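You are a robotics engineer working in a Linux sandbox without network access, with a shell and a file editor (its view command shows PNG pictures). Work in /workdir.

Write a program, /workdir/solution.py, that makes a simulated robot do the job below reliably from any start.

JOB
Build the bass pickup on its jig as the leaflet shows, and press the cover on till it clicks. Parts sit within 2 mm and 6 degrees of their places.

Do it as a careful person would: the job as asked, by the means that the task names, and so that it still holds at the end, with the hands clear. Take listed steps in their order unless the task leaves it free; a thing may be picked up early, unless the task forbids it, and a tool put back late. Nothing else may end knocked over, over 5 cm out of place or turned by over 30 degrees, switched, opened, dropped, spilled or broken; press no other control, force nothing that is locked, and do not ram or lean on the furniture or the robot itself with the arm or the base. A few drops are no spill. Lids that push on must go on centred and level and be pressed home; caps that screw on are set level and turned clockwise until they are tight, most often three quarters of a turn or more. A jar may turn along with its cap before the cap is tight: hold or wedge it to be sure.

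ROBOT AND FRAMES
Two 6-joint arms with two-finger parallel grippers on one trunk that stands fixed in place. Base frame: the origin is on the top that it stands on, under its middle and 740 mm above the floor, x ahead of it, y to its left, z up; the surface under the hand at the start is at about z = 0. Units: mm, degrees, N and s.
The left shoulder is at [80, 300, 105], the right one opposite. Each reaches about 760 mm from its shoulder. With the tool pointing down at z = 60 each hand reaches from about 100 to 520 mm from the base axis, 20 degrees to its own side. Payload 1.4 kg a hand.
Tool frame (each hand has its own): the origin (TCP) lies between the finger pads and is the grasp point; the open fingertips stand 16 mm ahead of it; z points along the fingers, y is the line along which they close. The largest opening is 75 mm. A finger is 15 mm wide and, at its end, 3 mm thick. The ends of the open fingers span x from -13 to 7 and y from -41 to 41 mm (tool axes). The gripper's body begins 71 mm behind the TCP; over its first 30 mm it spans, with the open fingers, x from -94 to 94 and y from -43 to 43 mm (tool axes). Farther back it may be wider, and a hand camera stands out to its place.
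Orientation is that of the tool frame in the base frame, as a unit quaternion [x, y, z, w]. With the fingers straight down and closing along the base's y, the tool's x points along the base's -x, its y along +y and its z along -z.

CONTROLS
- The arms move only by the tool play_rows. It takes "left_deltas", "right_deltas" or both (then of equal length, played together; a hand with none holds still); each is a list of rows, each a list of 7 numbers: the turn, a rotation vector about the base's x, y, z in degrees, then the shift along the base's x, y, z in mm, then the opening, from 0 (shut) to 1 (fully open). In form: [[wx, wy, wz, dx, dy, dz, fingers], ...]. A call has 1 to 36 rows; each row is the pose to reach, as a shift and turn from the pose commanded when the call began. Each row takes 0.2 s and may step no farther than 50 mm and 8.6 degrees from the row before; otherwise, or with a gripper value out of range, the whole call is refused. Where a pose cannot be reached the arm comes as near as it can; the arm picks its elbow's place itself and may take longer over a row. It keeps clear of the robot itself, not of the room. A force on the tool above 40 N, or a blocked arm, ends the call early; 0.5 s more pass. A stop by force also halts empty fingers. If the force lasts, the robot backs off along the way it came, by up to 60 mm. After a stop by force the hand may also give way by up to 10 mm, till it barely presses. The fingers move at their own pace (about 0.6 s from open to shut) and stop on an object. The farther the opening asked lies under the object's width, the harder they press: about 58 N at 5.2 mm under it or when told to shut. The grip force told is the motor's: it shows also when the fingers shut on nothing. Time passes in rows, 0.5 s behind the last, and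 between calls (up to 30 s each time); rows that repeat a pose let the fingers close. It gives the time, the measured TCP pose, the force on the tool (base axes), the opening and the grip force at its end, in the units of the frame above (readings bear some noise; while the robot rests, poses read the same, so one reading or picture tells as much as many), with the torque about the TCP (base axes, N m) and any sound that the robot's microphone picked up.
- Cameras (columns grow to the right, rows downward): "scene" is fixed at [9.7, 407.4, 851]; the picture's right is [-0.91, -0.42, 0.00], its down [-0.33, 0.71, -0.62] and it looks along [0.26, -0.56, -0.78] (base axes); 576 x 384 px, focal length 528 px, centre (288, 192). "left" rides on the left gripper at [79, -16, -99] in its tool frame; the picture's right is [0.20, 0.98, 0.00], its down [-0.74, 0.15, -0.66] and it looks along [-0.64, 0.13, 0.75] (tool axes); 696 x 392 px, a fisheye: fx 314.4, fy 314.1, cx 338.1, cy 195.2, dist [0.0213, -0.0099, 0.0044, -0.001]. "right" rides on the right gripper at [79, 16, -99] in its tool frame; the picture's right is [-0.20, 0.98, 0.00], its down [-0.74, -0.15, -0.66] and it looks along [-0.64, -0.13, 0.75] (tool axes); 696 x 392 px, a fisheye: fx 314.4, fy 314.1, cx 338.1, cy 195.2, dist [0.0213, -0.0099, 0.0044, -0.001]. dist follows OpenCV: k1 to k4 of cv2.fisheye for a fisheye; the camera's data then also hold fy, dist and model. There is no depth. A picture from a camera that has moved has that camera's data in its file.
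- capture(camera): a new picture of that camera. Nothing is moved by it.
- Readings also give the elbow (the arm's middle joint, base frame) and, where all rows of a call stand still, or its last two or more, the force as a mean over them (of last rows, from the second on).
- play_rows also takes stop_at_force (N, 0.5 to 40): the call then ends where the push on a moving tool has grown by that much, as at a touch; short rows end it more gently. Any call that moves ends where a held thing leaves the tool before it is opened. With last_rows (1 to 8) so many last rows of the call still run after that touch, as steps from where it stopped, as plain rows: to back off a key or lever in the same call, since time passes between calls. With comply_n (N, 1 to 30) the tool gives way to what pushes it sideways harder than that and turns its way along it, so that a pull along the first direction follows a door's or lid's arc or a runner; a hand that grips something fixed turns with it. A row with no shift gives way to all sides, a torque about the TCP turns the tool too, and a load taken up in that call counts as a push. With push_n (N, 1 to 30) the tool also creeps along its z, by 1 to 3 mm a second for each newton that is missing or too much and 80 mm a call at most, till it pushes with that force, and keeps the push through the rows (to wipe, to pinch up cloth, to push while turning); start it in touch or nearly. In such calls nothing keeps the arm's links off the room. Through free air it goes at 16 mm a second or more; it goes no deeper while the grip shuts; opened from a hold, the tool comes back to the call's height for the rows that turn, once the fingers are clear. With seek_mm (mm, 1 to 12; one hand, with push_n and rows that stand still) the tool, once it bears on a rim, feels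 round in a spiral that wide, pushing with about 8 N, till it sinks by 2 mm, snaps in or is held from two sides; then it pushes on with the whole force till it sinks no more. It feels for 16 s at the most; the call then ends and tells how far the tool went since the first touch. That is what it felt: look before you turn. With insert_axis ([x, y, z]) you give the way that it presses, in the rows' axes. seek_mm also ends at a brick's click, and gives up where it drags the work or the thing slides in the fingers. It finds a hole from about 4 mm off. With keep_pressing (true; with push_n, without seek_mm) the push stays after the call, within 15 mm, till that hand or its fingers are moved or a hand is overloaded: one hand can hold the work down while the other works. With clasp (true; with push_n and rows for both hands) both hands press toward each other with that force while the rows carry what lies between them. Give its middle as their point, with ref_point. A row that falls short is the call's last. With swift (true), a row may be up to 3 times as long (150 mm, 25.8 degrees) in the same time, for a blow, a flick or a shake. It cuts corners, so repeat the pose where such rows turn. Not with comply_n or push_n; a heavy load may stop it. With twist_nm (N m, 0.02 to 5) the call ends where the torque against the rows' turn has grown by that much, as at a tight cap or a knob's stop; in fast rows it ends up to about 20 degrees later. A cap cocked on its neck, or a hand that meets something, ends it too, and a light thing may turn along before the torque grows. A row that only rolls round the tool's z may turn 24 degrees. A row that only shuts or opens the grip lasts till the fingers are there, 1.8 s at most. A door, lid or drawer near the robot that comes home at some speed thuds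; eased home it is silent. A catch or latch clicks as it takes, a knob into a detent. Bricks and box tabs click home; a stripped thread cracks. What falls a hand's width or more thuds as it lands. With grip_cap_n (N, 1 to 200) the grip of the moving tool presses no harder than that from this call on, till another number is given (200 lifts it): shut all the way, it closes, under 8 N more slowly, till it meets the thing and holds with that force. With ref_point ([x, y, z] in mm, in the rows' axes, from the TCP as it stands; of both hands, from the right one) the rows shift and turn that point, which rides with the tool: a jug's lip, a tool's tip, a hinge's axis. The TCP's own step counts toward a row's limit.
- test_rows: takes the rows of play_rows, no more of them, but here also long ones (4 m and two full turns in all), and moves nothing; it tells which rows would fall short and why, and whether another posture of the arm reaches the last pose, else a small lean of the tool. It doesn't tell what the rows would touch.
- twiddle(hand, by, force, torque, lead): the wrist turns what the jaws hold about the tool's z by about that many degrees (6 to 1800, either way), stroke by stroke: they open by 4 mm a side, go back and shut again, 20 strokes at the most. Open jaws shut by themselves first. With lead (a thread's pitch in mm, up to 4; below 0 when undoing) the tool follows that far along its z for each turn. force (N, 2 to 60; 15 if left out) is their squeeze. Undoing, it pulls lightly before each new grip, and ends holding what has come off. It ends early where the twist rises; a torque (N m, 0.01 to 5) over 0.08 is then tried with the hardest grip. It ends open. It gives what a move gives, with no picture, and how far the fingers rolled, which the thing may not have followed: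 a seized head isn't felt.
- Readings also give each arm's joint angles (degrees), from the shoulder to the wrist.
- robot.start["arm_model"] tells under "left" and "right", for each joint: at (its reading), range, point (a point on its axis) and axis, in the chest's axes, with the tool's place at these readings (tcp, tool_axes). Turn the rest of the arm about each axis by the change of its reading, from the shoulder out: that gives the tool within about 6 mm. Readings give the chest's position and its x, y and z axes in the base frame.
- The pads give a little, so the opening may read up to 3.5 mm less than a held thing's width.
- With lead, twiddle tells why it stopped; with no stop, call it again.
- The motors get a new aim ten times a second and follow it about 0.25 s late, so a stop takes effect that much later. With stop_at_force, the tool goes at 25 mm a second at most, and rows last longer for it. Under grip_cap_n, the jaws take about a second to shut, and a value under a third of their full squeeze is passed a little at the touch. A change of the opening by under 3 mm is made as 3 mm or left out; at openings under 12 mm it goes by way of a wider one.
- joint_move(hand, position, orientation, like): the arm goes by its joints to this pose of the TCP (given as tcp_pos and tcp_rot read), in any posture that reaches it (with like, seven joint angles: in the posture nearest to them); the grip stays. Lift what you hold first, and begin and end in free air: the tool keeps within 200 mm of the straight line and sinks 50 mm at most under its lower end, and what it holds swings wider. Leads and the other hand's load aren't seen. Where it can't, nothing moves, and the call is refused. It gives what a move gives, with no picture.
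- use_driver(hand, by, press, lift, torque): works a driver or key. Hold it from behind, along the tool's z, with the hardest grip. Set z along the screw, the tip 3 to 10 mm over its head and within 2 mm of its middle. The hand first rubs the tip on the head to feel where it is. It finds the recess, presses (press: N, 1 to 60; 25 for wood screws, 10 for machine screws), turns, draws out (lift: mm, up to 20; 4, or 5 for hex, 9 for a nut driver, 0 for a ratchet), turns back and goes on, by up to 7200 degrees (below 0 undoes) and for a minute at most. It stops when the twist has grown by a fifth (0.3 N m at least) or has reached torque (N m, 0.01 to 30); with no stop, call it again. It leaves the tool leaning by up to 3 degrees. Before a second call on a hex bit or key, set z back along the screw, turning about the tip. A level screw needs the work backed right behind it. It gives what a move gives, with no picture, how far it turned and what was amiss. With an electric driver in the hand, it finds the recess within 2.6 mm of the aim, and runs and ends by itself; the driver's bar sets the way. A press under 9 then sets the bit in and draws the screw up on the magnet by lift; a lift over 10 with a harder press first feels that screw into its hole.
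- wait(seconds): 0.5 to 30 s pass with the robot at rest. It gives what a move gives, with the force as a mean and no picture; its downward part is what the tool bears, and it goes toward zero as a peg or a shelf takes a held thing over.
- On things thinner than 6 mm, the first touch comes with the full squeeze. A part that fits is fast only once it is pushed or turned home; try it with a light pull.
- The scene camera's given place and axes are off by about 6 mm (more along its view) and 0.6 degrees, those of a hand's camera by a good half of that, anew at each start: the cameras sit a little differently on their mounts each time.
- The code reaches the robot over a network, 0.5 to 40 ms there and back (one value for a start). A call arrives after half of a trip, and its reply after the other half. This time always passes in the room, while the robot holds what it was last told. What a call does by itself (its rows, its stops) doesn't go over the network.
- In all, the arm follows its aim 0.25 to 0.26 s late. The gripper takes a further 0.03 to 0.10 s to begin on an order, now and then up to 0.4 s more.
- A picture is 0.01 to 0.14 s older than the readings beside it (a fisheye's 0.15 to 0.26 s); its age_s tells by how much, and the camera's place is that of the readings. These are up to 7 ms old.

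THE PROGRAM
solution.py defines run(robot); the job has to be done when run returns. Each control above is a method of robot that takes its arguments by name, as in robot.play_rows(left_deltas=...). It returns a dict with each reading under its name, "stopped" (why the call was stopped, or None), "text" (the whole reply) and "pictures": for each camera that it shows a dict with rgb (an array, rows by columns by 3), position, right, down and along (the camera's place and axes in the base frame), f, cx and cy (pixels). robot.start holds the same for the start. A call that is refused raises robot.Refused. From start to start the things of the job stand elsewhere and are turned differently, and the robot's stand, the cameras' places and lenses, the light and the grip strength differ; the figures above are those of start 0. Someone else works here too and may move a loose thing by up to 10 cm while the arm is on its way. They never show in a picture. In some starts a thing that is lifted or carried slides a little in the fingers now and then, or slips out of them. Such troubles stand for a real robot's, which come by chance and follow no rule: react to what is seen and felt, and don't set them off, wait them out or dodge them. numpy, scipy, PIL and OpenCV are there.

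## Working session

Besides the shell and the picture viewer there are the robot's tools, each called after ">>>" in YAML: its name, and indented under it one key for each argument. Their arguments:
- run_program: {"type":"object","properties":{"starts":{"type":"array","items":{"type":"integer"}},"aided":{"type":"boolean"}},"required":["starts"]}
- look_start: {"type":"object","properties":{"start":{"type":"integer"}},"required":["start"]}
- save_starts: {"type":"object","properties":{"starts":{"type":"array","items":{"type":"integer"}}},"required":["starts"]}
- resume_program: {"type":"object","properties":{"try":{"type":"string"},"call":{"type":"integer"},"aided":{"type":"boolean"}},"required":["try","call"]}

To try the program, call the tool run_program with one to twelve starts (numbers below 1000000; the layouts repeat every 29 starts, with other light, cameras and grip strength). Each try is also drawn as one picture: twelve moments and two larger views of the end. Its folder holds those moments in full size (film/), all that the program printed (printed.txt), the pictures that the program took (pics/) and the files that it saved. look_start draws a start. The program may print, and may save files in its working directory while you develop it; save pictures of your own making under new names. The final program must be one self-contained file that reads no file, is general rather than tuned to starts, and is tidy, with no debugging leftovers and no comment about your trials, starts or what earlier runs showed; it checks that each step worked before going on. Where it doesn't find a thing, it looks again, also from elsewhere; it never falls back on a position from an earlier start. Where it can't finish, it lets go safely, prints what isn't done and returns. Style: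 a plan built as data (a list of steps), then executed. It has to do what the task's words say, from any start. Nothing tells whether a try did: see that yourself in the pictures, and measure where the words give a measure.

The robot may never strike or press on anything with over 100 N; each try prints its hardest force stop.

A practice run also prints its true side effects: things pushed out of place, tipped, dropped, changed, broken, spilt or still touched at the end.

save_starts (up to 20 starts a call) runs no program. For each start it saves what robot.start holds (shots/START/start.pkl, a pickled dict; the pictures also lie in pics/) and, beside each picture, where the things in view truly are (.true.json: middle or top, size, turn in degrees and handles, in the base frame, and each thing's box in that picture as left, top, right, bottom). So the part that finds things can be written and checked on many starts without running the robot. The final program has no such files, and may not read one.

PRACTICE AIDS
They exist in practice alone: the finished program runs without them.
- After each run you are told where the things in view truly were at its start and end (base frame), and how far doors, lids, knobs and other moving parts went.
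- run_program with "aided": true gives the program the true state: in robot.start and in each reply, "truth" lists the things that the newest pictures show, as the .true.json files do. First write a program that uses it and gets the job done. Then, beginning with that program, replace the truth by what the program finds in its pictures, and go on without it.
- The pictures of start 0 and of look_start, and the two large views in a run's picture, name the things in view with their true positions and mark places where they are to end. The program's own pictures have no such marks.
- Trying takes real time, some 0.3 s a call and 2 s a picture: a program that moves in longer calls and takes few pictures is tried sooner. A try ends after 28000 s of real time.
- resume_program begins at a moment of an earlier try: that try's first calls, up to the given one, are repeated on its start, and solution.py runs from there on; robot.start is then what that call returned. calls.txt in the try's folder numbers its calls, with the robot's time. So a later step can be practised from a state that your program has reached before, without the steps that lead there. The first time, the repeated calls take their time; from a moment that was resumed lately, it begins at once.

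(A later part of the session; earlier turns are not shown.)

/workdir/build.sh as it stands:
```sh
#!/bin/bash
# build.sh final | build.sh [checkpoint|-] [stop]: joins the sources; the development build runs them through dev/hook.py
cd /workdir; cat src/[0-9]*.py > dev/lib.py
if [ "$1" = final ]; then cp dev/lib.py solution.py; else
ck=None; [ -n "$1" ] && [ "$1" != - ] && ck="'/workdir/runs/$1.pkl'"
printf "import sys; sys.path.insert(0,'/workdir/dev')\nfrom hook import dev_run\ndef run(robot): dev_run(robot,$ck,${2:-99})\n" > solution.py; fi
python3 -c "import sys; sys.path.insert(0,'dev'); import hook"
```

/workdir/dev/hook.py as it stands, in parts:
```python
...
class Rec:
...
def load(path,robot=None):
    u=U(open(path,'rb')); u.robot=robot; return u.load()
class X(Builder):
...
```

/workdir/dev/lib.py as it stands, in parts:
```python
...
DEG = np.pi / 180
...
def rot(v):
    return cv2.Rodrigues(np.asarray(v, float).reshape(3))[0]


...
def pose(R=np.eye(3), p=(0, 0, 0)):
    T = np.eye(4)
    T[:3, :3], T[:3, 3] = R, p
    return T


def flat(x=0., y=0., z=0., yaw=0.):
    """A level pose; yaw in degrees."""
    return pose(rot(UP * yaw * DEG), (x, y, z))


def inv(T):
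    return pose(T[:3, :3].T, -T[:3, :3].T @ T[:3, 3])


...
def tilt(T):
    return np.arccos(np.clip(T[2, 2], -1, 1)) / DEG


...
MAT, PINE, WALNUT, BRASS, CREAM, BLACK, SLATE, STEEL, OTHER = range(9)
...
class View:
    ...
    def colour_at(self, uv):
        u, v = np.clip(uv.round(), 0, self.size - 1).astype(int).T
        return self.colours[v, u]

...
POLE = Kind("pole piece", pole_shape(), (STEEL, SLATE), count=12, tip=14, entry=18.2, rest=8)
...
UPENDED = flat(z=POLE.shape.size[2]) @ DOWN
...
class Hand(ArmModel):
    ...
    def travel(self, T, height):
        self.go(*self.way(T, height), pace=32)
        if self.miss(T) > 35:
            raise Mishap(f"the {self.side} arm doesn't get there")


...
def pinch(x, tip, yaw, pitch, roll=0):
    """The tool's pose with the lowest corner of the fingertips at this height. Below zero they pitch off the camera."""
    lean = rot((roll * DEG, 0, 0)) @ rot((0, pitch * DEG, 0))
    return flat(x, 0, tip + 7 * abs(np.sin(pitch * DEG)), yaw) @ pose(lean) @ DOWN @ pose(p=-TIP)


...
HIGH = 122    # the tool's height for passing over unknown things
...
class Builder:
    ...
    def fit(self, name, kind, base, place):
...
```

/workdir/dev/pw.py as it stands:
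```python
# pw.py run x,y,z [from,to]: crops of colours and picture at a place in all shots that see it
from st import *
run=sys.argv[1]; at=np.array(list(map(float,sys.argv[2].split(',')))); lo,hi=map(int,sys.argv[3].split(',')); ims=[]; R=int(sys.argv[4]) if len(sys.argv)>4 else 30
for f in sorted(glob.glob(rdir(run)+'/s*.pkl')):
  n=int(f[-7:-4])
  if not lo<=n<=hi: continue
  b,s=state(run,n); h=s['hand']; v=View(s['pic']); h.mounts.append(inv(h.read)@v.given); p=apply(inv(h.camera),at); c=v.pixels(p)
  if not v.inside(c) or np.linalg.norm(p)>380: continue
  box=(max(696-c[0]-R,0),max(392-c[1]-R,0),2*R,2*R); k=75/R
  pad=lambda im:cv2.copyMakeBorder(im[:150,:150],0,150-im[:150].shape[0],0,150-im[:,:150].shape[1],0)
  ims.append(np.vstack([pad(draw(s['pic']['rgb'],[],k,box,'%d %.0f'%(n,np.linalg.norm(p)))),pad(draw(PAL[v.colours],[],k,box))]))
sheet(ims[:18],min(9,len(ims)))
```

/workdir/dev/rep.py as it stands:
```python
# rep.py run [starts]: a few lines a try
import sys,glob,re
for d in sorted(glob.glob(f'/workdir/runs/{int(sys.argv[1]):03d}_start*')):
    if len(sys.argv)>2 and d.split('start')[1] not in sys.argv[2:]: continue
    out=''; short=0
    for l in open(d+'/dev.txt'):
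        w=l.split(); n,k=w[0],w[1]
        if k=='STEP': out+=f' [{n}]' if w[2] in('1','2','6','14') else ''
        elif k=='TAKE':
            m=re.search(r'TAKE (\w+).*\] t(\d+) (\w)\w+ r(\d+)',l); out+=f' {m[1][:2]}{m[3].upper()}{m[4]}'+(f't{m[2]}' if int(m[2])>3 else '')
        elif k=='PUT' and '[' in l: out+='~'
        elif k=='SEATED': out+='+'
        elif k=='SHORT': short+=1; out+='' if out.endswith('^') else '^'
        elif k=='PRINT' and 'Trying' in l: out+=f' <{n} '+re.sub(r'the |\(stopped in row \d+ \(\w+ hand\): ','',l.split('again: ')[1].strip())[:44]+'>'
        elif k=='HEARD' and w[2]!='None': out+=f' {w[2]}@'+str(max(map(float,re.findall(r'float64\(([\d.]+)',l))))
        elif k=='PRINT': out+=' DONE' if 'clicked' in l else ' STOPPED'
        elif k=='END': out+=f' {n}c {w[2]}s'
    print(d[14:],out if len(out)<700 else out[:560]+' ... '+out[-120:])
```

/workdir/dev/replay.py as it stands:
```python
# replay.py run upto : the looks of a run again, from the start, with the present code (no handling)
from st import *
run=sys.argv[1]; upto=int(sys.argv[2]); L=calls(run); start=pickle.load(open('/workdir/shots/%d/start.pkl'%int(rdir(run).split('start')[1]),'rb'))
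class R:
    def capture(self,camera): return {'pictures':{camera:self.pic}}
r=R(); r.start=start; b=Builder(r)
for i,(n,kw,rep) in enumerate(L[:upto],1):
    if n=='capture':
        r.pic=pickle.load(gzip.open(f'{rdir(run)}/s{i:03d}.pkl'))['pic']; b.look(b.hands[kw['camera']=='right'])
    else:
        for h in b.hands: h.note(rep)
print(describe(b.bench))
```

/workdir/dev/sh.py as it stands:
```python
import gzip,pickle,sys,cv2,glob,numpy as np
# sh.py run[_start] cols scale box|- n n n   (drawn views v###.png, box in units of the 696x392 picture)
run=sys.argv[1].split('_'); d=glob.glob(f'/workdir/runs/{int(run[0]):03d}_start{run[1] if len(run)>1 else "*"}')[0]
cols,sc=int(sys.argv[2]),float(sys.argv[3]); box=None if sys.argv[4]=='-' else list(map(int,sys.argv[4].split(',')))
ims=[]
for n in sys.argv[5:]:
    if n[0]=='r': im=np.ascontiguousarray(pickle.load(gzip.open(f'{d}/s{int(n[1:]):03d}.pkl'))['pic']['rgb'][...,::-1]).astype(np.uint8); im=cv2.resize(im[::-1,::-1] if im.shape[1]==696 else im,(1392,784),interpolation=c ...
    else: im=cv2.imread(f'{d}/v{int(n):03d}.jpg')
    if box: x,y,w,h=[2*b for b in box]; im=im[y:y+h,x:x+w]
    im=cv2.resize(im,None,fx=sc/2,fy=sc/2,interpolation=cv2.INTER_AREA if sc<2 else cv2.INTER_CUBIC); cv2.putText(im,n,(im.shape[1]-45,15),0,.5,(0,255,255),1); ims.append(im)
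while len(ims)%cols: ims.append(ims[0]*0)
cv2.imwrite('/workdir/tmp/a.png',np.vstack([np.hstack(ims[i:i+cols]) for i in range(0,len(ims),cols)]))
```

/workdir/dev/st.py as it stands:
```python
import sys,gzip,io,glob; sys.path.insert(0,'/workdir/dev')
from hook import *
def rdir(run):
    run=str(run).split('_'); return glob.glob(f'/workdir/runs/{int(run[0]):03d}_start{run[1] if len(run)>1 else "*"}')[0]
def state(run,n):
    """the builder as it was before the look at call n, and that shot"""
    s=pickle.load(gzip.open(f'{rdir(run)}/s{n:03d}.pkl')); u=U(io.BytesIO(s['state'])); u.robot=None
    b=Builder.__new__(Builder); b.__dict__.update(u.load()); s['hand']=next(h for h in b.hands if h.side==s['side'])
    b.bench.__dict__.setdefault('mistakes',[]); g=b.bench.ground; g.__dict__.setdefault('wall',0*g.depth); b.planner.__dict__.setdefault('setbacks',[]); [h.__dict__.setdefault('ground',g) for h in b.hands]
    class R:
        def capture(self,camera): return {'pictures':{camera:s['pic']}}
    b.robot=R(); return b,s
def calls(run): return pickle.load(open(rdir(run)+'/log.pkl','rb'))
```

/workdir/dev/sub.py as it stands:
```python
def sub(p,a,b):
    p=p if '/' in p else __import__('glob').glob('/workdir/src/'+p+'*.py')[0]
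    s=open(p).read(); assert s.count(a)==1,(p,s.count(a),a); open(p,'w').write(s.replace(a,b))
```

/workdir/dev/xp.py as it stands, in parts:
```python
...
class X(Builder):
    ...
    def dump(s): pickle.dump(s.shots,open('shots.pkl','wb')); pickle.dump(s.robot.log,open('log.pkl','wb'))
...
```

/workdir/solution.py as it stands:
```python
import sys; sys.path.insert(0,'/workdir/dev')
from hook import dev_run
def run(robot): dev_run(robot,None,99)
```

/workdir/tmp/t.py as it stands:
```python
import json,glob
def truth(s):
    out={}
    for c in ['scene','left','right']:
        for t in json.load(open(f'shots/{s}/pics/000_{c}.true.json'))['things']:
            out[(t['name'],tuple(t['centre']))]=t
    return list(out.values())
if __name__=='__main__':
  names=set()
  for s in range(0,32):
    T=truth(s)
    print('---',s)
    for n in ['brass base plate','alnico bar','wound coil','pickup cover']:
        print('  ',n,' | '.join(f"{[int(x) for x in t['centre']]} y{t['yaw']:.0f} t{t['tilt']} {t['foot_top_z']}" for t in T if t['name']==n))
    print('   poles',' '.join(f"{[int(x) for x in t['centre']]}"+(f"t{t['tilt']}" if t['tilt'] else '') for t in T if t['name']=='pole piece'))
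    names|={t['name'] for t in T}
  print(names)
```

View /workdir/tmp/a.png

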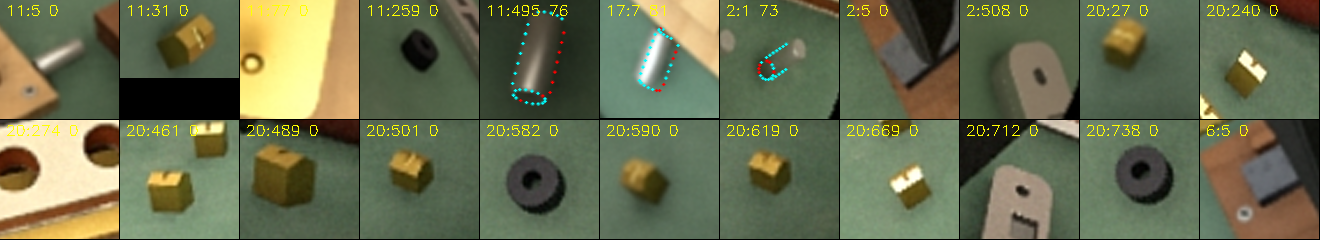

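```bash
cd /workdir/dev; python3 replay.py 15_11 44 | grep -i pole | cut -c1-400; grep -n -E 'TAKE|PUT|PRINT|RECOV|\+pole|-pole|lower' ../runs/015_start11/dev.txt | awk -F'[: ]' '$2>440 && $2<600' | cut -c1-210
```

```text
jig 343,204,9.6 y90 t0 h8; stand 324,390,2.4 y0 t0 h9; rack 299,14,8.0 y90 t0 h10; base  231,360,4.0 y79 t3 h4; cover 436,447,10.8 y107 t0 h8; coil 413,63,5.9 y63 t0 h9; coil 444,-60,6.0 y35 t0 h8; bar 354,398,8.5 y90 t0 h7; pole  422,172,11.3 y5 t0 h4; pole  432,279,11.0 y-38 t0 h6; pole  457,208,11.1 y23 t0 h4; pole  170,69,11.1 y-4 t0 h5; pole  224,231,11.0 y27 t0 h3; pole  237,142,11.1 y26 t0 
168:442 PUT pole piece on coil
170:447   lower [0 0] -1.3,-0.1,24.7/1 -1.0,0.0,22.0/1 F 0.7
172:457   lower [0 0] -1.2,0.2,20.0/1 -1.2,0.2,20.0/1 -0.0,0.6,18.0/-0 -0.3,0.0,16.5/-0 -0.1,0.5,14.0/1 0.0,0.5,11.4/1 0.1,0.3,8.9/2 0.3,0.6,5.8/3 0.3,0.5,4.3/5 F 3.6
176:461 TAKE pole piece [325. 111.   4.] t90 left r325 grip [-13.  -0.  17.] [-103.   -0.  147.] 22.5
181:473 PUT pole piece on [228.  48.]
182:475   look l 0.6s co100 ra100 ba69 *po93 ji89 co100 -pole@268,-135,5t90
183:488   lower [0 0] -0.1,0.0,9.7/1 0.1,-0.5,8.7/3 -0.9,-1.1,3.8/0 -0.9,-0.9,2.2/-1 -0.9,-0.9,2.2/-1 -0.2,0.4,2.3/-0 0.7,0.8,2.5/1 0.3,0.8,1.5/1 0.1,0.6,0.4/1 0.4,0.6,-0.1/4 0.7,0.6,-0.1/8 0.8,0.5,-0.3/11 F 9.
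184:493   look l 0.6s co100 ra100 ba80 ji96 co92 po79 +pole@228,47,11 -pole@409,-125,5t90
185:493 TAKE pole piece [228.  47.  11.] t0 left r304 grip [ 0.  0. 30.] [  0.   0. -89.] 22.5
186:495   look l 0.5s co100 ra100 ba83 ji90 co93 po76 +pole@228,48,5t90 -pole@228,47,11
187:495 PRINT Trying again: the pole piece isn't where it was.
188:495 RECOVER
190:497 TAKE pole piece [228.  48.   5.] t90 left r303 grip [-13.  -0.  21.] [-76.  -0. 163.] 22.5
195:511 PUT pole piece on [220.  48.]
197:517   lower [0 0] -0.9,0.0,18.3/10 -0.9,-0.1,18.2/12 -0.8,-0.1,17.5/14 F 5.4
198:522   look l 0.8s co100 ra100 ba81 ji98 co92 po90 +pole@220,49,11
199:522 TAKE pole piece [220.  49.  11.] t0 left r297 grip [ 0.  0. 30.] [  0.   0. -28.] 22.5
204:537 PUT pole piece on coil
206:541   lower [0 0] -0.4,0.6,24.1/-0 F 0.7
208:551   lower [0 0] -0.1,-0.3,22.2/0 0.3,0.5,21.6/1 0.3,0.5,19.9/1 0.3,0.2,18.6/1 0.3,-0.1,16.7/1 0.1,-0.4,14.6/2 0.2,-0.5,10.9/2 0.3,0.0,7.8/3 0.2,-0.1,4.8/3 F 0.8
212:555 TAKE cover [436. 446.  11.] t0 left r403 grip [ 0.  0. 24.] [0. 0. 0.] 68.4
217:569 PUT cover on base plate
219:575   lower [0 0] 1.0,0.1,28.3/2 0.3,-1.2,23.4/-0 F -0.2
221:590   lower [0 0] 1.2,0.2,23.0/1 1.0,-0.4,21.8/1 0.9,-0.8,20.4/1 0.9,-0.5,20.4/1 0.4,0.8,19.5/1 0.1,0.1,18.1/0 -0.2,0.4,18.0/1 -0.3,-0.0,15.9/1 -0.2,0.2,12.1/0 -0.1,0.4,9.7/1 0.1,0.5,6.3/2 0.0,0.4,5.0/4 0.1
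226:597 PRINT Trying again: the cover doesn't sit right.
227:597 RECOVER
229:599 TAKE cover [342. 205.  35.] t0 left r297 grip [ 0.  0. 24.] [0. 0. 0.] 68.4
```

```bash
cd /workdir; python3 - <<'E'
import sys; sys.path.insert(0,'dev')
from sub import sub
sub('70','(-40, 50, 0, -20)','(-40, 38, 0, -20)')
sub('70','''        standing = [flat(yaw=yaw) @ end for yaw in range(0, 360, 20) for end in (np.eye(4), UPENDED)]
''','''        standing = [flat(yaw=yaw) @ pose(rot((0, lean * DEG, 0))) @ end
                    for yaw in range(0, 360, 20) for end in (np.eye(4), UPENDED) for lean in (-10, 10) * thing.lying or (0,)]
''')
sub('50','''        return self.kind is POLE and tilt(self.T) > 45
''','''        return self.kind is POLE and bool(tilt(self.T) > 45)
''')
sub('70','''a pole piece stands there if it can."""''','''a pole piece stands there if it can.

        One that lay is let go with a slight lean, from which it rights itself, as the hand can't pitch far enough.
        """''')
E
./build.sh; cd dev; python3 replay.py 15_11 44 | tr ';' '\n' | grep -i 'pole.*t90'
```

```text
 pole  323,111,4.7 y-87 t90 h4
```

>>> run_program:
  starts: [2,6,17,20,11,8]
  aided: true

```text
start 2: the program ran to its end; ended at 665 s after 561 calls; force stops 0; side effects: none; picture: runs/017_start2/film.png
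truly, at the start (base frame, mm): brass base plate middle [179.0, 120.0, 19.0], turned 45.0 degrees; alnico bar middle [285.0, 197.0, 8.0], turned -81.0 degrees; wound coil middle [335.0, -4.0, 6.0], turned 95.0 degrees; wound coil middle [452.0, -30.0, 6.0], turned 79.0 degrees; pole piece middle [431.0, -295.0, 11.0], turned 164.0 degrees; pole piece middle [414.0, 56.0, 11.0], turned 173.0 degrees; pole piece middle [396.0, -276.0, 11.0], turned 176.0 degrees; pole piece middle [468.0, -151.0, 11.0], turned -56.0 degrees; pole piece middle [411.0, 10.0, 11.0], turned -145.0 degrees; pole piece middle [383.0, -157.0, 11.0], turned -1.0 degrees; pickup cover middle [373.0, 255.0, 11.0], turned 70.0 degrees; knurled post nut middle [408.0, -335.0, 5.0], turned 90.0 degrees; knurled post nut middle [348.0, -335.0, 5.0], turned 90.0 degrees; bridge bar middle [388.0, -395.0, 5.0], turned -90.0 degrees; brass saddle middle [268.0, -335.0, 8.0], turned -79.0 degrees; brass saddle middle [268.0, -395.0, 8.0], turned -94.0 degrees
truly, at the end (base frame, mm): brass base plate middle [278.0, 0.0, 29.0], turned 90.0 degrees; wound coil middle [264.0, 0.0, 35.0], turned 90.0 degrees; pole piece middle [263.0, -28.0, 34.0], turned 72.0 degrees; pole piece middle [293.0, -9.0, 34.0], turned -40.0 degrees; pole piece middle [293.0, 29.0, 34.0], turned -155.0 degrees; pole piece middle [263.0, 9.0, 34.0], turned 168.0 degrees; pole piece middle [293.0, 10.0, 34.0], turned -143.0 degrees; pole piece middle [293.0, -28.0, 34.0], turned -34.0 degrees; pole piece middle [263.0, -9.0, 34.0], turned -159.0 degrees; pole piece middle [264.0, 29.0, 34.0], turned 35.0 degrees; pickup cover middle [278.0, 0.0, 33.0], turned -90.0 degrees; brass saddle middle [208.0, -395.0, 8.0], turned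 -84.0 degrees; brass saddle middle [268.0, -395.0, 8.0], turned -94.0 degrees; brass saddle middle [208.0, -335.0, 8.0], turned -99.0 degrees; brass saddle middle [268.0, -335.0, 8.0], turned -79.0 degrees; knurled post nut middle [348.0, -335.0, 5.0], turned 90.0 degrees
561 The pickup is built and its cover has clicked.

start 6: the program ran to its end; ended at 733 s after 624 calls; force stops 0; side effects: none; picture: runs/017_start6/film.png
truly, at the start (base frame, mm): brass base plate middle [362.0, 190.0, 9.0], turned -92.0 degrees; alnico bar middle [290.0, 186.0, 8.0], turned -91.0 degrees; wound coil middle [183.0, -51.0, 6.0], turned 10.0 degrees; wound coil middle [364.0, -237.0, 6.0], turned 95.0 degrees; pole piece middle [308.0, -154.0, 11.0], turned -90.0 degrees; pole piece middle [462.0, -253.0, 11.0], turned -60.0 degrees; pole piece middle [415.0, -235.0, 11.0], turned -83.0 degrees; pickup cover middle [395.0, 15.0, 11.0], turned -37.0 degrees; knurled post nut middle [408.0, -335.0, 5.0], turned 90.0 degrees; knurled post nut middle [348.0, -335.0, 5.0], turned 90.0 degrees; bridge bar middle [388.0, -395.0, 5.0], turned -90.0 degrees; brass saddle middle [268.0, -335.0, 8.0], turned -79.0 degrees; brass saddle middle [268.0, -395.0, 8.0], turned -94.0 degrees; brass saddle middle [208.0, -335.0, 8.0], turned -99.0 degrees; brass saddle middle [208.0, -395.0, 8.0], turned -84.0 degrees; bridge leaflet middle [592.0, -530.0, 133.0], turned -90.0 degrees
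truly, at the end (base frame, mm): brass base plate middle [278.0, 0.0, 29.0], turned -90.0 degrees; wound coil middle [263.0, 0.0, 35.0], turned 90.0 degrees; wound coil middle [292.0, 0.0, 35.0], turned 90.0 degrees; pole piece middle [293.0, -10.0, 34.0], turned -10.0 degrees; pole piece middle [263.0, -29.0, 34.0], turned -31.0 degrees; pole piece middle [262.0, 9.0, 34.0], turned 58.0 degrees; pole piece middle [293.0, -29.0, 34.0], turned -63.0 degrees; pole piece middle [293.0, 28.0, 34.0], turned -11.0 degrees; pole piece middle [262.0, 28.0, 34.0], turned 42.0 degrees; pole piece middle [293.0, 9.0, 34.0], turned -108.0 degrees; pole piece middle [263.0, -10.0, 34.0], turned 49.0 degrees; pickup cover middle [278.0, 0.0, 33.0], turned -90.0 degrees; brass saddle middle [208.0, -395.0, 8.0], turned -84.0 degrees; brass saddle middle [268.0, -395.0, 8.0], turned -94.0 degrees; brass saddle middle [208.0, -335.0, 8.0], turned -99.0 degrees; brass saddle middle [268.0, -335.0, 8.0], turned -79.0 degrees
624 The pickup is built and its cover has clicked.

start 17: the program ran to its end; ended at 760 s after 666 calls; force stops 0; side effects: none; picture: runs/017_start17/film.png
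truly, at the start (base frame, mm): brass base plate middle [312.0, 389.0, 9.0], turned -101.0 degrees; alnico bar middle [234.0, 397.0, 8.0], turned -87.0 degrees; wound coil middle [156.0, 100.0, 6.0], turned 15.0 degrees; wound coil middle [306.0, 45.0, 6.0], turned -21.0 degrees; pole piece middle [128.0, 268.0, 11.0], turned 163.0 degrees; pole piece middle [392.0, -6.0, 11.0], turned 178.0 degrees; pole piece middle [301.0, -19.0, 11.0], turned 160.0 degrees; pole piece middle [131.0, 159.0, 11.0], turned -38.0 degrees; pole piece middle [391.0, 101.0, 11.0], turned 90.0 degrees; pole piece middle [237.0, 293.0, 5.0], turned -177.0 degrees; pole piece middle [26.0, 104.0, 11.0], turned -57.0 degrees; pole piece middle [116.0, 28.0, 11.0], turned 71.0 degrees; pickup cover middle [329.0, 227.0, 11.0], turned 26.0 degrees; bridge leaflet middle [542.0, -330.0, 133.0], turned -90.0 degrees; bridge bar middle [338.0, -195.0, 5.0], turned -90.0 degrees; pickup leaflet middle [542.0, 200.0, 133.0], turned -90.0 degrees
truly, at the end (base frame, mm): brass base plate middle [228.0, 200.0, 29.0], turned 90.0 degrees; alnico bar middle [228.0, 201.0, 26.0], turned -90.0 degrees; wound coil middle [243.0, 201.0, 35.0], turned 90.0 degrees; wound coil middle [213.0, 201.0, 35.0], turned -90.0 degrees; pole piece middle [128.0, 268.0, 11.0], turned 163.0 degrees; pole piece middle [213.0, 191.0, 34.0], turned -139.0 degrees; pole piece middle [213.0, 172.0, 34.0], turned 180.0 degrees; pole piece middle [243.0, 172.0, 34.0], turned -21.0 degrees; pole piece middle [243.0, 191.0, 34.0], turned 152.0 degrees; pole piece middle [237.0, 293.0, 5.0], turned -177.0 degrees; pole piece middle [242.0, 229.0, 34.0], turned -55.0 degrees; pole piece middle [243.0, 210.0, 34.0], turned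 131.0 degrees; pickup cover middle [329.0, 227.0, 11.0], turned 26.0 degrees; red bass body middle [283.0, -474.0, 32.0], turned -90.0 degrees; bridge bar middle [338.0, -195.0, 5.0], turned -90.0 degrees; brass saddle middle [158.0, -135.0, 8.0], turned -99.0 degrees
232 Trying again: the pole piece isn't where it was.
244 Trying again: the pole piece isn't where it was.
263 Trying again: the pole piece isn't where it was.
390 Trying again: the left arm doesn't get there.
446 Trying again: the pole piece isn't where it was.
497 Trying again: the pole piece isn't where it was.
512 Trying again: something is in the way of the left hand.
527 Trying again: something is in the way of the left hand.
542 Trying again: something is in the way of the left hand.
557 Trying again: something is in the way of the left hand.
572 Trying again: something is in the way of the left hand.
587 Trying again: something is in the way of the left hand.
602 Trying again: something is in the way of the left hand.
617 Trying again: something is in the way of the left hand.
632 Trying again: something is in the way of the left hand.
647 Trying again: something is in the way of the left hand.
662 Trying again: something is in the way of the left hand.
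666 Stopped, as it didn't work in several attempts. Not done: put in pole piece 7; put in pole piece 8; set the co

start 20: the program ran to its end; ended at 374 s after 234 calls; force stops 0; side effects: none; picture: runs/017_start20/film.png
truly, at the start (base frame, mm): brass base plate middle [245.0, 461.0, 26.0], turned -82.0 degrees; alnico bar middle [308.0, 435.0, 18.0], turned -90.0 degrees; wound coil middle [461.0, 287.0, 6.0], turned -75.0 degrees; wound coil middle [377.0, 14.0, 6.0], turned -32.0 degrees; pole piece middle [371.0, 350.0, 11.0], turned 130.0 degrees; pole piece middle [275.0, 150.0, 11.0], turned 148.0 degrees; pole piece middle [198.0, 357.0, 11.0], turned 109.0 degrees; pole piece middle [125.0, 122.0, 11.0], turned -80.0 degrees; pole piece middle [160.0, 305.0, 11.0], turned 37.0 degrees; pole piece middle [75.0, 61.0, 11.0], turned -5.0 degrees; pole piece middle [266.0, 321.0, 20.0], turned -144.0 degrees; pole piece middle [121.0, 203.0, 11.0], turned -29.0 degrees; pickup cover middle [358.0, 151.0, 11.0], turned 43.0 degrees; red bass body middle [333.0, -424.0, 32.0], turned -90.0 degrees; bridge leaflet middle [592.0, -280.0, 133.0], turned -90.0 degrees; bridge bar middle [388.0, -145.0, 5.0], turned -90.0 degrees
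truly, at the end (base frame, mm): brass base plate middle [245.0, 461.0, 26.0], turned -82.0 degrees; alnico bar middle [308.0, 435.0, 18.0], turned -90.0 degrees; wound coil middle [461.0, 287.0, 6.0], turned -75.0 degrees; wound coil middle [377.0, 14.0, 6.0], turned -32.0 degrees; pole piece middle [371.0, 350.0, 11.0], turned 130.0 degrees; pole piece middle [275.0, 150.0, 11.0], turned 148.0 degrees; pole piece middle [198.0, 357.0, 11.0], turned 109.0 degrees; pole piece middle [125.0, 122.0, 11.0], turned -80.0 degrees; pole piece middle [160.0, 305.0, 11.0], turned 37.0 degrees; pole piece middle [75.0, 61.0, 11.0], turned -5.0 degrees; pole piece middle [362.0, 306.0, 11.0], turned -155.0 degrees; pole piece middle [121.0, 203.0, 11.0], turned -29.0 degrees; pickup cover middle [358.0, 151.0, 11.0], turned 43.0 degrees; red bass body middle [333.0, -424.0, 32.0], turned -90.0 degrees; brass saddle middle [208.0, -145.0, 8.0], turned -84.0 degrees; brass saddle middle [268.0, -145.0, 8.0], turned -94.0 degrees
234 Stopped, as no base plate is to be seen. Not done: set the base plate on the jig's pins; lay the bar between t

start 11: the program ran to its end; ended at 908 s after 824 calls; force stops 0; side effects: none; picture: runs/017_start11/film.png
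truly, at the start (base frame, mm): brass base plate middle [216.0, 356.0, 12.0], turned -102.0 degrees; alnico bar middle [341.0, 393.0, 8.0], turned -90.0 degrees; wound coil middle [397.0, 59.0, 6.0], turned 63.0 degrees; wound coil middle [427.0, -64.0, 6.0], turned -145.0 degrees; pole piece middle [417.0, 274.0, 11.0], turned 31.0 degrees; pole piece middle [221.0, 139.0, 11.0], turned -152.0 degrees; pole piece middle [244.0, 190.0, 11.0], turned 151.0 degrees; pole piece middle [407.0, 167.0, 11.0], turned -180.0 degrees; pole piece middle [310.0, 107.0, 5.0], turned -180.0 degrees; pole piece middle [441.0, 203.0, 11.0], turned -123.0 degrees; pole piece middle [154.0, 66.0, 11.0], turned 162.0 degrees; pole piece middle [208.0, 227.0, 11.0], turned -38.0 degrees; pickup cover middle [422.0, 441.0, 11.0], turned -73.0 degrees; bridge bar middle [438.0, -195.0, 5.0], turned -90.0 degrees; brass saddle middle [318.0, -195.0, 8.0], turned -94.0 degrees; red bass body middle [383.0, -474.0, 32.0], turned -90.0 degrees
truly, at the end (base frame, mm): brass base plate middle [328.0, 200.0, 29.0], turned 90.0 degrees; wound coil middle [343.0, 200.0, 35.0], turned 90.0 degrees; wound coil middle [313.0, 200.0, 35.0], turned 90.0 degrees; pole piece middle [343.0, 209.0, 34.0], turned 18.0 degrees; pole piece middle [313.0, 190.0, 34.0], turned -118.0 degrees; pole piece middle [343.0, 228.0, 34.0], turned -179.0 degrees; pole piece middle [343.0, 171.0, 34.0], turned 168.0 degrees; pole piece middle [313.0, 172.0, 34.0], turned -116.0 degrees; pole piece middle [343.0, 190.0, 34.0], turned -138.0 degrees; pole piece middle [313.0, 210.0, 34.0], turned -160.0 degrees; pole piece middle [313.0, 228.0, 34.0], turned -28.0 degrees; pickup cover middle [328.0, 200.0,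 33.0], turned -90.0 degrees; red bass body middle [383.0, -474.0, 32.0], turned -90.0 degrees; brass saddle middle [258.0, -195.0, 8.0], turned -84.0 degrees; brass saddle middle [318.0, -195.0, 8.0], turned -94.0 degrees; brass saddle middle [318.0, -135.0, 8.0], turned -79.0 degrees
550 Trying again: the pole piece doesn't go in.
824 The pickup is built and its cover has clicked.

start 8: the program ran to its end; ended at 719 s after 626 calls; force stops 0; side effects: none; picture: runs/017_start8/film.png
truly, at the start (base frame, mm): brass base plate middle [268.0, 384.0, 21.0], turned -94.0 degrees; alnico bar middle [308.0, 435.0, 18.0], turned -90.0 degrees; wound coil middle [349.0, 43.0, 6.0], turned -30.0 degrees; wound coil middle [107.0, 80.0, 6.0], turned 90.0 degrees; pole piece middle [171.0, 141.0, 11.0], turned -134.0 degrees; pole piece middle [189.0, 182.0, 11.0], turned 25.0 degrees; pole piece middle [209.0, 332.0, 11.0], turned 20.0 degrees; pole piece middle [151.0, 22.0, 11.0], turned 93.0 degrees; pole piece middle [110.0, 153.0, 11.0], turned 25.0 degrees; pole piece middle [246.0, 227.0, 20.0], turned -26.0 degrees; pole piece middle [58.0, 87.0, 11.0], turned -78.0 degrees; pole piece middle [299.0, -18.0, 11.0], turned -40.0 degrees; pickup cover middle [384.0, 241.0, 11.0], turned -2.0 degrees; red bass body middle [333.0, -424.0, 32.0], turned -90.0 degrees; pickup leaflet middle [582.0, 280.0, 133.0], turned -90.0 degrees; bridge leaflet middle [592.0, -280.0, 133.0], turned -90.0 degrees
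truly, at the end (base frame, mm): brass base plate middle [278.0, 250.0, 29.0], turned 90.0 degrees; wound coil middle [293.0, 250.0, 35.0], turned -90.0 degrees; wound coil middle [263.0, 250.0, 35.0], turned 90.0 degrees; pole piece middle [293.0, 279.0, 34.0], turned -79.0 degrees; pole piece middle [293.0, 241.0, 34.0], turned 65.0 degrees; pole piece middle [293.0, 260.0, 34.0], turned -38.0 degrees; pole piece middle [263.0, 241.0, 34.0], turned 147.0 degrees; pole piece middle [263.0, 222.0, 34.0], turned 40.0 degrees; pole piece middle [293.0, 222.0, 34.0], turned -15.0 degrees; pole piece middle [263.0, 259.0, 34.0], turned -97.0 degrees; pole piece middle [263.0, 278.0, 34.0], turned 21.0 degrees; pickup cover middle [278.0, 250.0, 33.0], turned -90.0 degrees; red bass body middle [333.0, -424.0, 32.0], turned -90.0 degrees; bridge leaflet middle [592.0, -280.0, 133.0], turned -90.0 degrees; pickup leaflet middle [582.0, 280.0, 133.0], turned -90.0 degrees
422 Trying again: the fingers don't get round the pole piece.
626 The pickup is built and its cover has clicked.
```

```bash
cd /workdir; python3 dev/rep.py 17; grep -h TEST runs/017*/dev.txt | cut -d' ' -f4- | cut -c1-60 | sed 's/(row.*//' | sort | uniq -c | sort -rn | head -12
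```

```text
017_start11  [36] [36] baL176+ baL305~ baL303+ coL425+ coL527+ [235] poL383+ poL405+ poL368+ poL225+ poL176+ poL238 <550 pole piece doesn't go in.>~ poL260+ poL298+ poL326t89~ poL301t90~ poL301+ [768] coL397+ snap@19.4 DONE 824c 1109s
017_start17  [36] [36] baL265+ baL197+ coL221+ coL353+ [187] poL157+ poL73 <232 pole piece isn't where it was.> poL73 <244 pole piece isn't where it was.> poL73^ <263 pole piece isn't where it was.> poL384+ poL278+ poL201+ poL73^ <390 left arm doesn't get there.> poL399^+ poL73^ <446 pole piece isn't where it was.> poL450+ poL175t90 <497 pole piece isn't where it was.> poL174t90 <512 something is in way of left hand.> poL174t90 <527 something is in way of left hand.> poL174t90 <542 something is in way of left hand.> poL174t90 <557 something is in way of left hand.>  ... .> poL174t90 <647 something is in way of left hand.> poL174t90 <662 something is in way of left hand.> STOPPED 666c 857s
017_start2  [36] [36] baR435t11+ baL242+ coL406+ coR466+ [196] poR253+ poL451+ poL425+ poR343+ poR423+ poR221+ poR325+ poR358+ [500] coL311+ snap@16.6 DONE 561c 764s
017_start20  [36] poL199~ [75] STOPPED 234c 355s
017_start6  [36] poL313~ [68] baL329+ baL263~ baL296+ coR287+ coR323+ [256] poR331+ poL302+ poL259+ poL259+ poR300+ poL303+ poR373+ poR417+ [564] coL444+ snap@13.1 DONE 624c 869s
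017_start8  [36] poL189~ [72] baL214t16+ baL275+ coL376+ coL220+ [263] poL300+ poL165+ poL143+ poL185+ poL149^ <422 fingers don't get round pole piece.> poL149+ poL286+ poL210+ poL389+ [573] coL319+ snap@15.7 DONE 626c 888s
     13 TEST 3 row 1, 2, 3 
      9 TEST 11 row 9, 10, 11 
      5 TEST 5 row 4, 5 
      4 TEST 6 row 4, 5, 6 
      4 TEST 4 row 3, 4 
      3 TEST 6 row 5, 6 
      3 TEST 4 row 2, 3, 4 
      2 TEST 8 row 7, 8 
      2 TEST 4 row 1, 2, 3, 4 
      2 TEST 3 row 2, 3 
      2 TEST 3 row 1, 2 
      2 TEST 3 row 1 
```

```bash
cd /workdir/dev; python3 pw.py 17_20 245,461,26 1,234 85; python3 -c "
import sys; sys.path.insert(0,'../tmp'); import os; os.chdir('..')
from t import truth
print([t for t in truth(20) if 'plate' in t['name']][0])" | cut -c1-200
```

```text
Traceback (most recent call last):
  File "<string>", line 3, in <module>
    from t import truth
ModuleNotFoundError: No module named 't'
```

View /workdir/tmp/a.png

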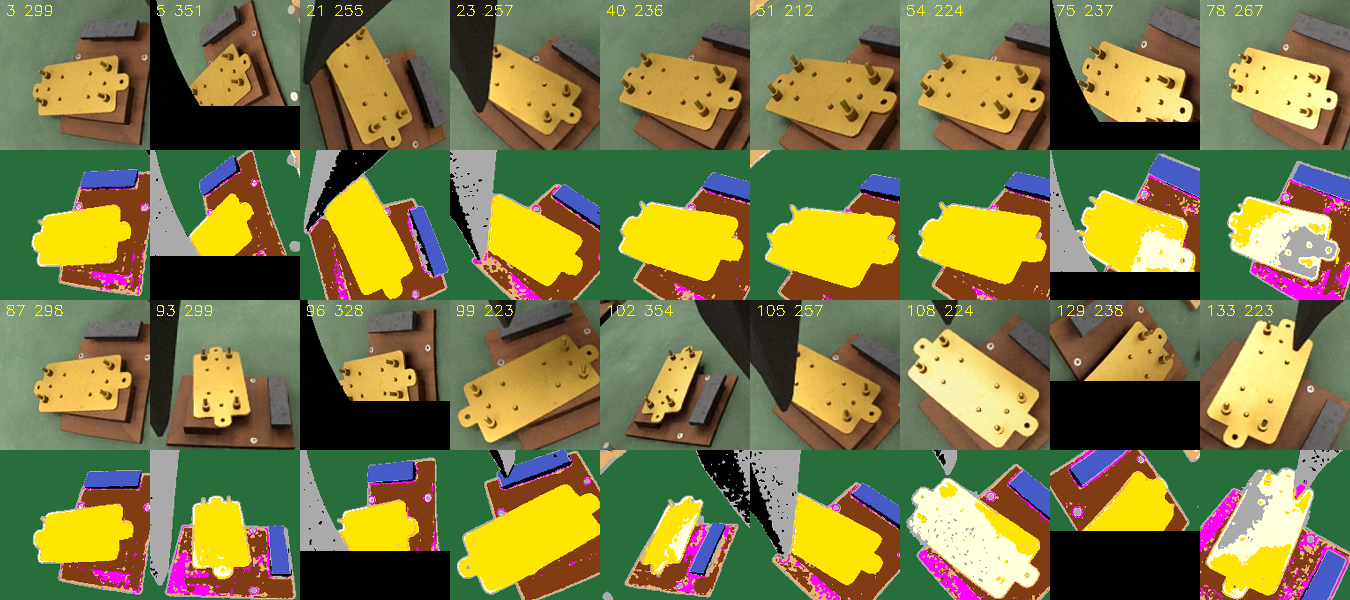

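```bash
cd /workdir; python3 - <<'E'
import sys; sys.path.insert(0,'dev')
from sub import sub
sub('50','''        free = (known | (fit.view.colour_at(outside) == MAT)).sum() > (.8 if lying else .55) * len(outside)
''','''        ground = np.isin(fit.view.colour_at(outside), (MAT,) if kind.fixed or kind is POLE else (MAT, WALNUT))
        free = (known | ground).sum() > (.8 if lying else .55) * len(outside)
''')
sub('50','has mat or known things round it','has ground or known things round it')
E
./build.sh; cd dev; python3 replay.py 17_20 36 | tr ';' '\n' | grep -v pole; grep -E 'TAKE|PUT|PRINT|RECOV|SHORT|TEST|look' ../runs/017_start17/dev.txt | awk '$1>215 && $1<266 || $1>370 && $1<392' | cut -c1-170
```

```text
jig 270,250,9.6 y90 t0 h7
 stand 253,436,2.5 y-0 t0 h5
 rack 224,60,8.0 y90 t0 h9
 base  238,461,18.4 y98 t1 h4
 cover 349,150,10.8 y43 t0 h10
 coil 453,286,6.0 y105 t0 h8
 coil 367,13,6.0 y148 t0 h7
 bar 301,435,18.3 y90 t0 h6
227   look l 0.5s st100 ra100 ba94 co99 co100 co100 ji92 po87 po95 po91 po57
228   TEST 4 row 3, 4 (row 3: the arm would meet the robot's body; short by 19.0 mm and 3.0 degrees; no
230 TAKE pole piece [126. 267.  11.] t0 left r73 grip [ 8. -1. 31.] [ 2. 30. -8.] 22.5
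232   look l 0.5s st98 ra100 co77 ji81 po86 po51!
232 PRINT Trying again: the pole piece isn't where it was.
232 RECOVER
233   TEST 3 row 1, 2, 3 (row 1: the arm would meet the robot's body; short by 34.0 mm and 26.0 degrees
234   TEST 3 row 1, 2, 3 (row 1: the arm would meet the robot's body; short by 17.0 mm and 12.0 degrees
235   TEST 3 row 1, 2, 3 (row 1: the arm would meet the robot's body; short by 41.0 mm and 34.0 degrees
236   TEST 3 row 1 (row 1: the arm would meet the robot's body; short by 24.0 mm and 17.0 degrees; anot
238   look l 0.7s st99 ra100 ba85 co100 co100 ji95 po60 po81
239   TEST 3 row 1, 2, 3 (row 1: the arm would meet the robot's body; short by 2.0 mm and 4.0 degrees; 
240   TEST 3 row 2, 3 (row 2: the arm would meet the robot's body; short by 24.0 mm and 16.0 degrees; n
242 TAKE pole piece [125. 267.  11.] t0 left r73 grip [ 7.  3. 31.] [-7. 30. 25.] 22.5
244   look l 0.5s st98 ra100 co82 ji85 po74
244 PRINT Trying again: the pole piece isn't where it was.
244 RECOVER
245   TEST 3 row 1, 2, 3 (row 1: the arm would meet the robot's body; short by 33.0 mm and 23.0 degrees
246   TEST 3 row 1, 2, 3 (row 1: the arm would meet the robot's body; short by 13.0 mm and 9.0 degrees;
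247   TEST 3 row 1, 2, 3 (row 1: the arm would meet the robot's body; short by 44.0 mm and 39.0 degrees
248   TEST 3 row 1 (row 1: the arm would meet the robot's body; short by 18.0 mm and 11.0 degrees; anot
250   look l 0.8s st100 ra100 ba80 co100 co100 ji94 po33! po81
251   TEST 3 row 2, 3 (row 2: the arm would meet the robot's body; short by 49.0 mm and 48.0 degrees; n
253   TEST 11 row 9, 10, 11 (row 9: the arm would meet the robot's body; short by 8.0 mm and 1.0 degrees
254   TEST 11 row 9, 10, 11 (row 9: the arm would meet the robot's body; short by 8.0 mm and 1.0 degrees
255   TEST 6 row 4, 5, 6 (row 4: the arm would meet the robot's body; short by 32.0 mm and 18.0 degrees
257 TAKE pole piece [126. 267.  11.] t0 left r73 grip [ 7.  3. 31.] [-6. 30. 22.] 22.5
258   SHORT row 11 (row 11: the arm would meet the robot's body; short by 7.0 mm and 3.0 degrees)
259   SHORT row 1 (row 1: the arm would meet the robot's body; short by 12.0 mm and 7.0 degrees)
260   SHORT row 1 (row 1: the arm would meet the robot's body; short by 9.0 mm and 6.0 degrees)
261   SHORT row 1 (row 1: the arm would meet the robot's body; short by 11.0 mm and 7.0 degrees)
263   look l 0.5s st98 ra100 ji91 po76 po85 po71
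263 PRINT Trying again: the pole piece isn't where it was.
263 RECOVER
264   TEST 3 row 1, 2, 3 (row 1: the arm would meet the robot's body; short by 37.0 mm and 27.0 degrees
265   TEST 3 row 1, 2, 3 (row 1: the arm would meet the robot's body; short by 22.0 mm and 16.0 degrees
378   look l 0.5s st97 ra100 ba95 co100 co98 ji90 po100 po96 po45!
379   TEST 4 row 3, 4 (row 3: the arm would meet the robot's body; short by 31.0 mm and 14.0 degrees; n
381   TEST 11 row 9, 10, 11 (row 9: the arm would meet the robot's body; short by 8.0 mm and 1.0 degrees
382   TEST 11 row 9, 10, 11 (row 9: the arm would meet the robot's body; short by 8.0 mm and 1.0 degrees
383   TEST 6 row 4, 5, 6 (row 4: the arm would meet the robot's body; short by 36.0 mm and 21.0 degrees
384   TEST 6 row 5, 6 (row 5: the arm would meet the robot's body; short by 4.0 mm and 2.0 degrees; no 
386 TAKE pole piece [125. 267.  11.] t0 left r73 grip [ 8.  2. 31.] [-4. 30. 16.] 22.5
387   SHORT row 12 (row 12: the arm would meet the robot's body; short by 9.0 mm and 6.0 degrees)
388   SHORT row 1 (row 1: the arm would meet the robot's body; short by 11.0 mm and 8.0 degrees)
389   SHORT row 1 (row 1: the arm would meet the robot's body; short by 10.0 mm and 7.0 degrees)
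390   SHORT row 2 (row 2: the arm would meet the robot's body; short by 16.0 mm and 8.0 degrees)
390 PRINT Trying again: the left arm doesn't get there.
390 RECOVER
391   TEST 4 row 1, 2, 3, 4 (row 1: the arm would meet the robot's body; short by 5.0 mm and 6.0 degree
```

```bash
cd /workdir/dev; grep -E 'TAKE|PUT|PRINT|RECOV|SHORT|TEST|look' ../runs/017_start17/dev.txt | awk '$1>490 && $1<530' | cut -c1-170; python3 sh.py 17_17 3 .66 - 232 244 263 497 502 $(grep look ../runs/017_start17/dev.txt | awk '$1>502{print $1}' | head -1)
```

```text
493   look l 0.6s st100 ra100 ba90 co99 co98 co100 ji92 po52!
495 TAKE pole piece [235. 289.   5.] t90 left r175 grip [-13.   0.   1.] [-162.   -0.   79.] 22.5
497   look l 1.3s st82 ba79 co99 co100 co100 ji97 po53!
497 PRINT Trying again: the pole piece isn't where it was.
497 RECOVER
500   look l 0.5s st97 ra100 ba83 co98 co100 co100 ji93 po74
502 TAKE pole piece [234. 291.   5.] t90 left r174 grip [-13.   0.  21.] [  0. -52.   0.] 22.5
504   look l 1.6s st88 ba93 co99 co100 co100 ji95 po86
512 PRINT Trying again: something is in the way of the left hand.
512 RECOVER
515   look l 0.6s st97 ra100 ba79 co99 co100 co100 ji92 po76
517 TAKE pole piece [234. 291.   5.] t90 left r174 grip [-13.   0.  21.] [  0. -52.   0.] 22.5
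519   look l 1.5s st82 ba86 co97 co100 co100 ji96 po86
527 PRINT Trying again: something is in the way of the left hand.
527 RECOVER[ WARN:0@0.037] global loadsave.cpp:275 findDecoder imread_('/workdir/runs/017_start17/v502.jpg'): can't open/read file: check file path/integrity
Traceback (most recent call last):
  File "/workdir/dev/sh.py", line 10, in <module>
    im=cv2.resize(im,None,fx=sc/2,fy=sc/2,interpolation=cv2.INTER_AREA if sc<2 else cv2.INTER_CUBIC); cv2.putText(im,n,(im.shape[1]-45,15),0,.5,(0,255,255),1); ims.append(im)
cv2.error: OpenCV(4.12.0) /io/opencv/modules/imgproc/src/resize.cpp:4208: error: (-215:Assertion failed) !ssize.empty() in function 'resize'
```

View /workdir/tmp/a.png

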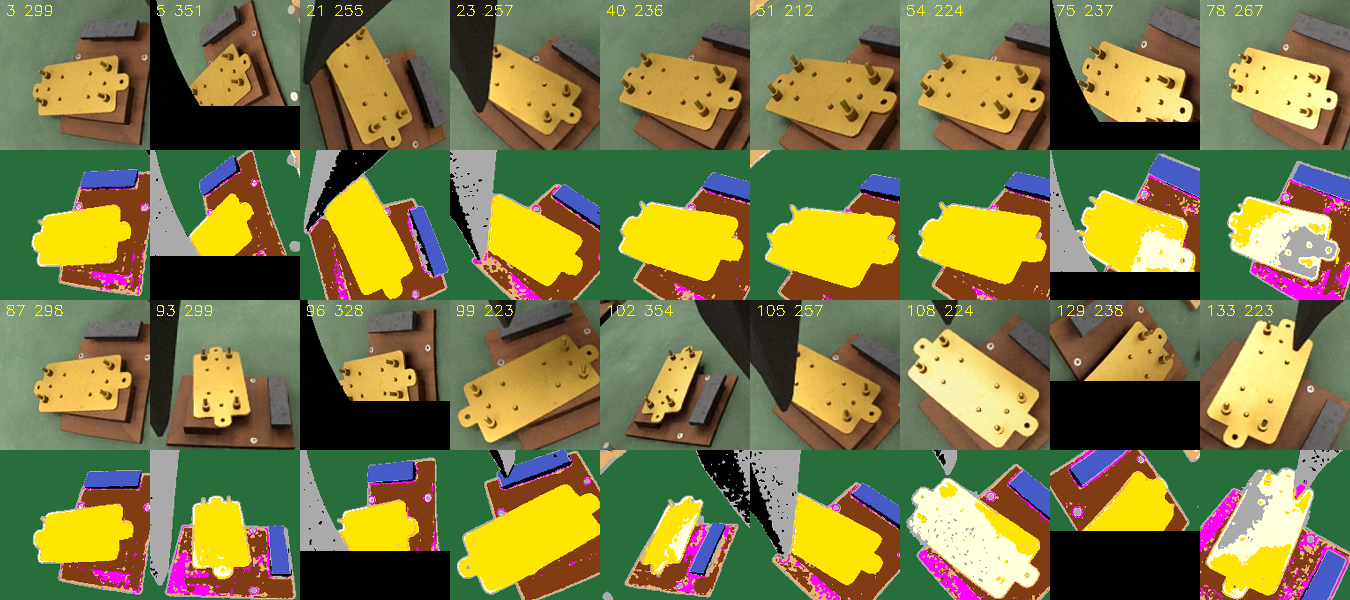

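```bash
cd /workdir/dev; python3 sh.py 17_17 3 .62 - 232 244 263 493 497 504; python3 - <<'E'
from st import *
L=calls('17_17')
for i in range(503,513):
    n,kw,r=L[i-1]; print(i,n,r.get('left_tcp_pos'),r.get('left_ft_force'),np.round(kw['left_deltas'][-1],1).tolist() if 'left_deltas' in kw else '')
E
```

```text
503 play_rows [233.0, 303.8, 52.3] [-0.4, -0.3, 0.4] [-29.7, 30.3, 92.6, 8.0, 12.4, -39.5, 0.6]
504 capture None None 
505 play_rows [233.1, 305.2, 33.4] [5.1, 3.3, 0.3] [-0.2, 0.5, 0.6, 0.8, 0.6, -19.3, 0.3]
506 play_rows [233.4, 304.1, 32.9] [-0.4, 0.1, 5.8] [0.1, -0.2, -0.3, 0.6, -0.4, -3.3, 0.3]
507 play_rows [233.4, 303.9, 32.8] [-0.8, 1.5, 8.1] [0.1, -0.3, -0.4, 0.5, -0.0, -2.8, 0.3]
508 play_rows [233.6, 304.0, 32.7] [-2.4, 0.5, 10.5] [0.1, -0.3, -0.3, 0.3, 0.1, -2.7, 0.3]
509 play_rows [233.6, 304.6, 32.2] [-0.8, -0.4, 13.5] [0.2, -0.4, -0.3, 0.2, 0.2, -2.6, 0.3]
510 play_rows [233.9, 304.9, 31.9] [-0.2, 2.9, 20.2] [0.3, -0.4, -0.1, 0.1, 0.1, -7.4, 0.3]
511 play_rows [234.3, 304.8, 31.0] [-1.9, 4.2, 25.6] [0.1, -0.3, -0.1, -0.1, -0.1, -7.1, 0.3]
512 play_rows [233.3, 304.6, 33.4] [0.5, 0.3, 1.6] [-1.0, 2.2, 1.2, -2.2, 0.3, 24.6, 0.3]
```

View /workdir/tmp/a.png

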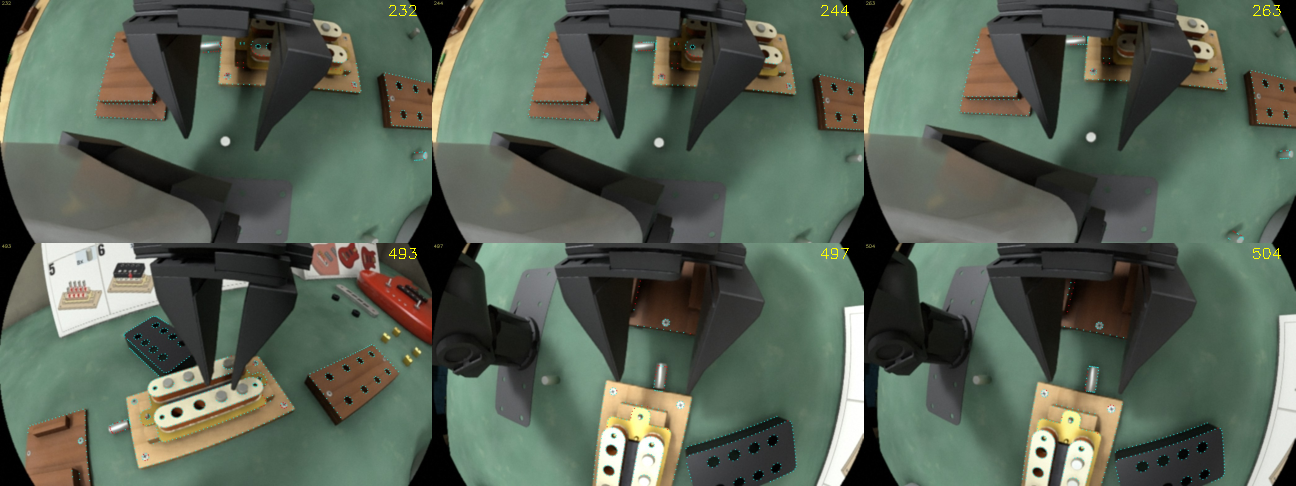

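```bash
cd /workdir; cat > solution.py <<'E'
import sys; sys.path.insert(0,'/workdir/dev')
from hook import *
import hook
def run(robot):
    robot=Rec(robot); x=X.__new__(X); x.__dict__.update(load('/workdir/runs/017_start2/c36.pkl',robot)); hook.CUR=x
    l,r=x.hands; out=[]
    r.travel(flat(250,-90,0,60)@pinch(0,130,0,-35),HIGH)
    for yaw,op in ((-25,22),(155-90,75),(-25,75)):
        l.opening=op; l.travel(flat(310,60,0,yaw)@pinch(0,90,0,0),HIGH)
        p=robot.capture(camera='right')['pictures']['right']; out.append((p,inv(r.camera)@l.tool,l.width))
    pickle.dump(out,open('out.pkl','wb'))
E
```

```text
(no output)
```

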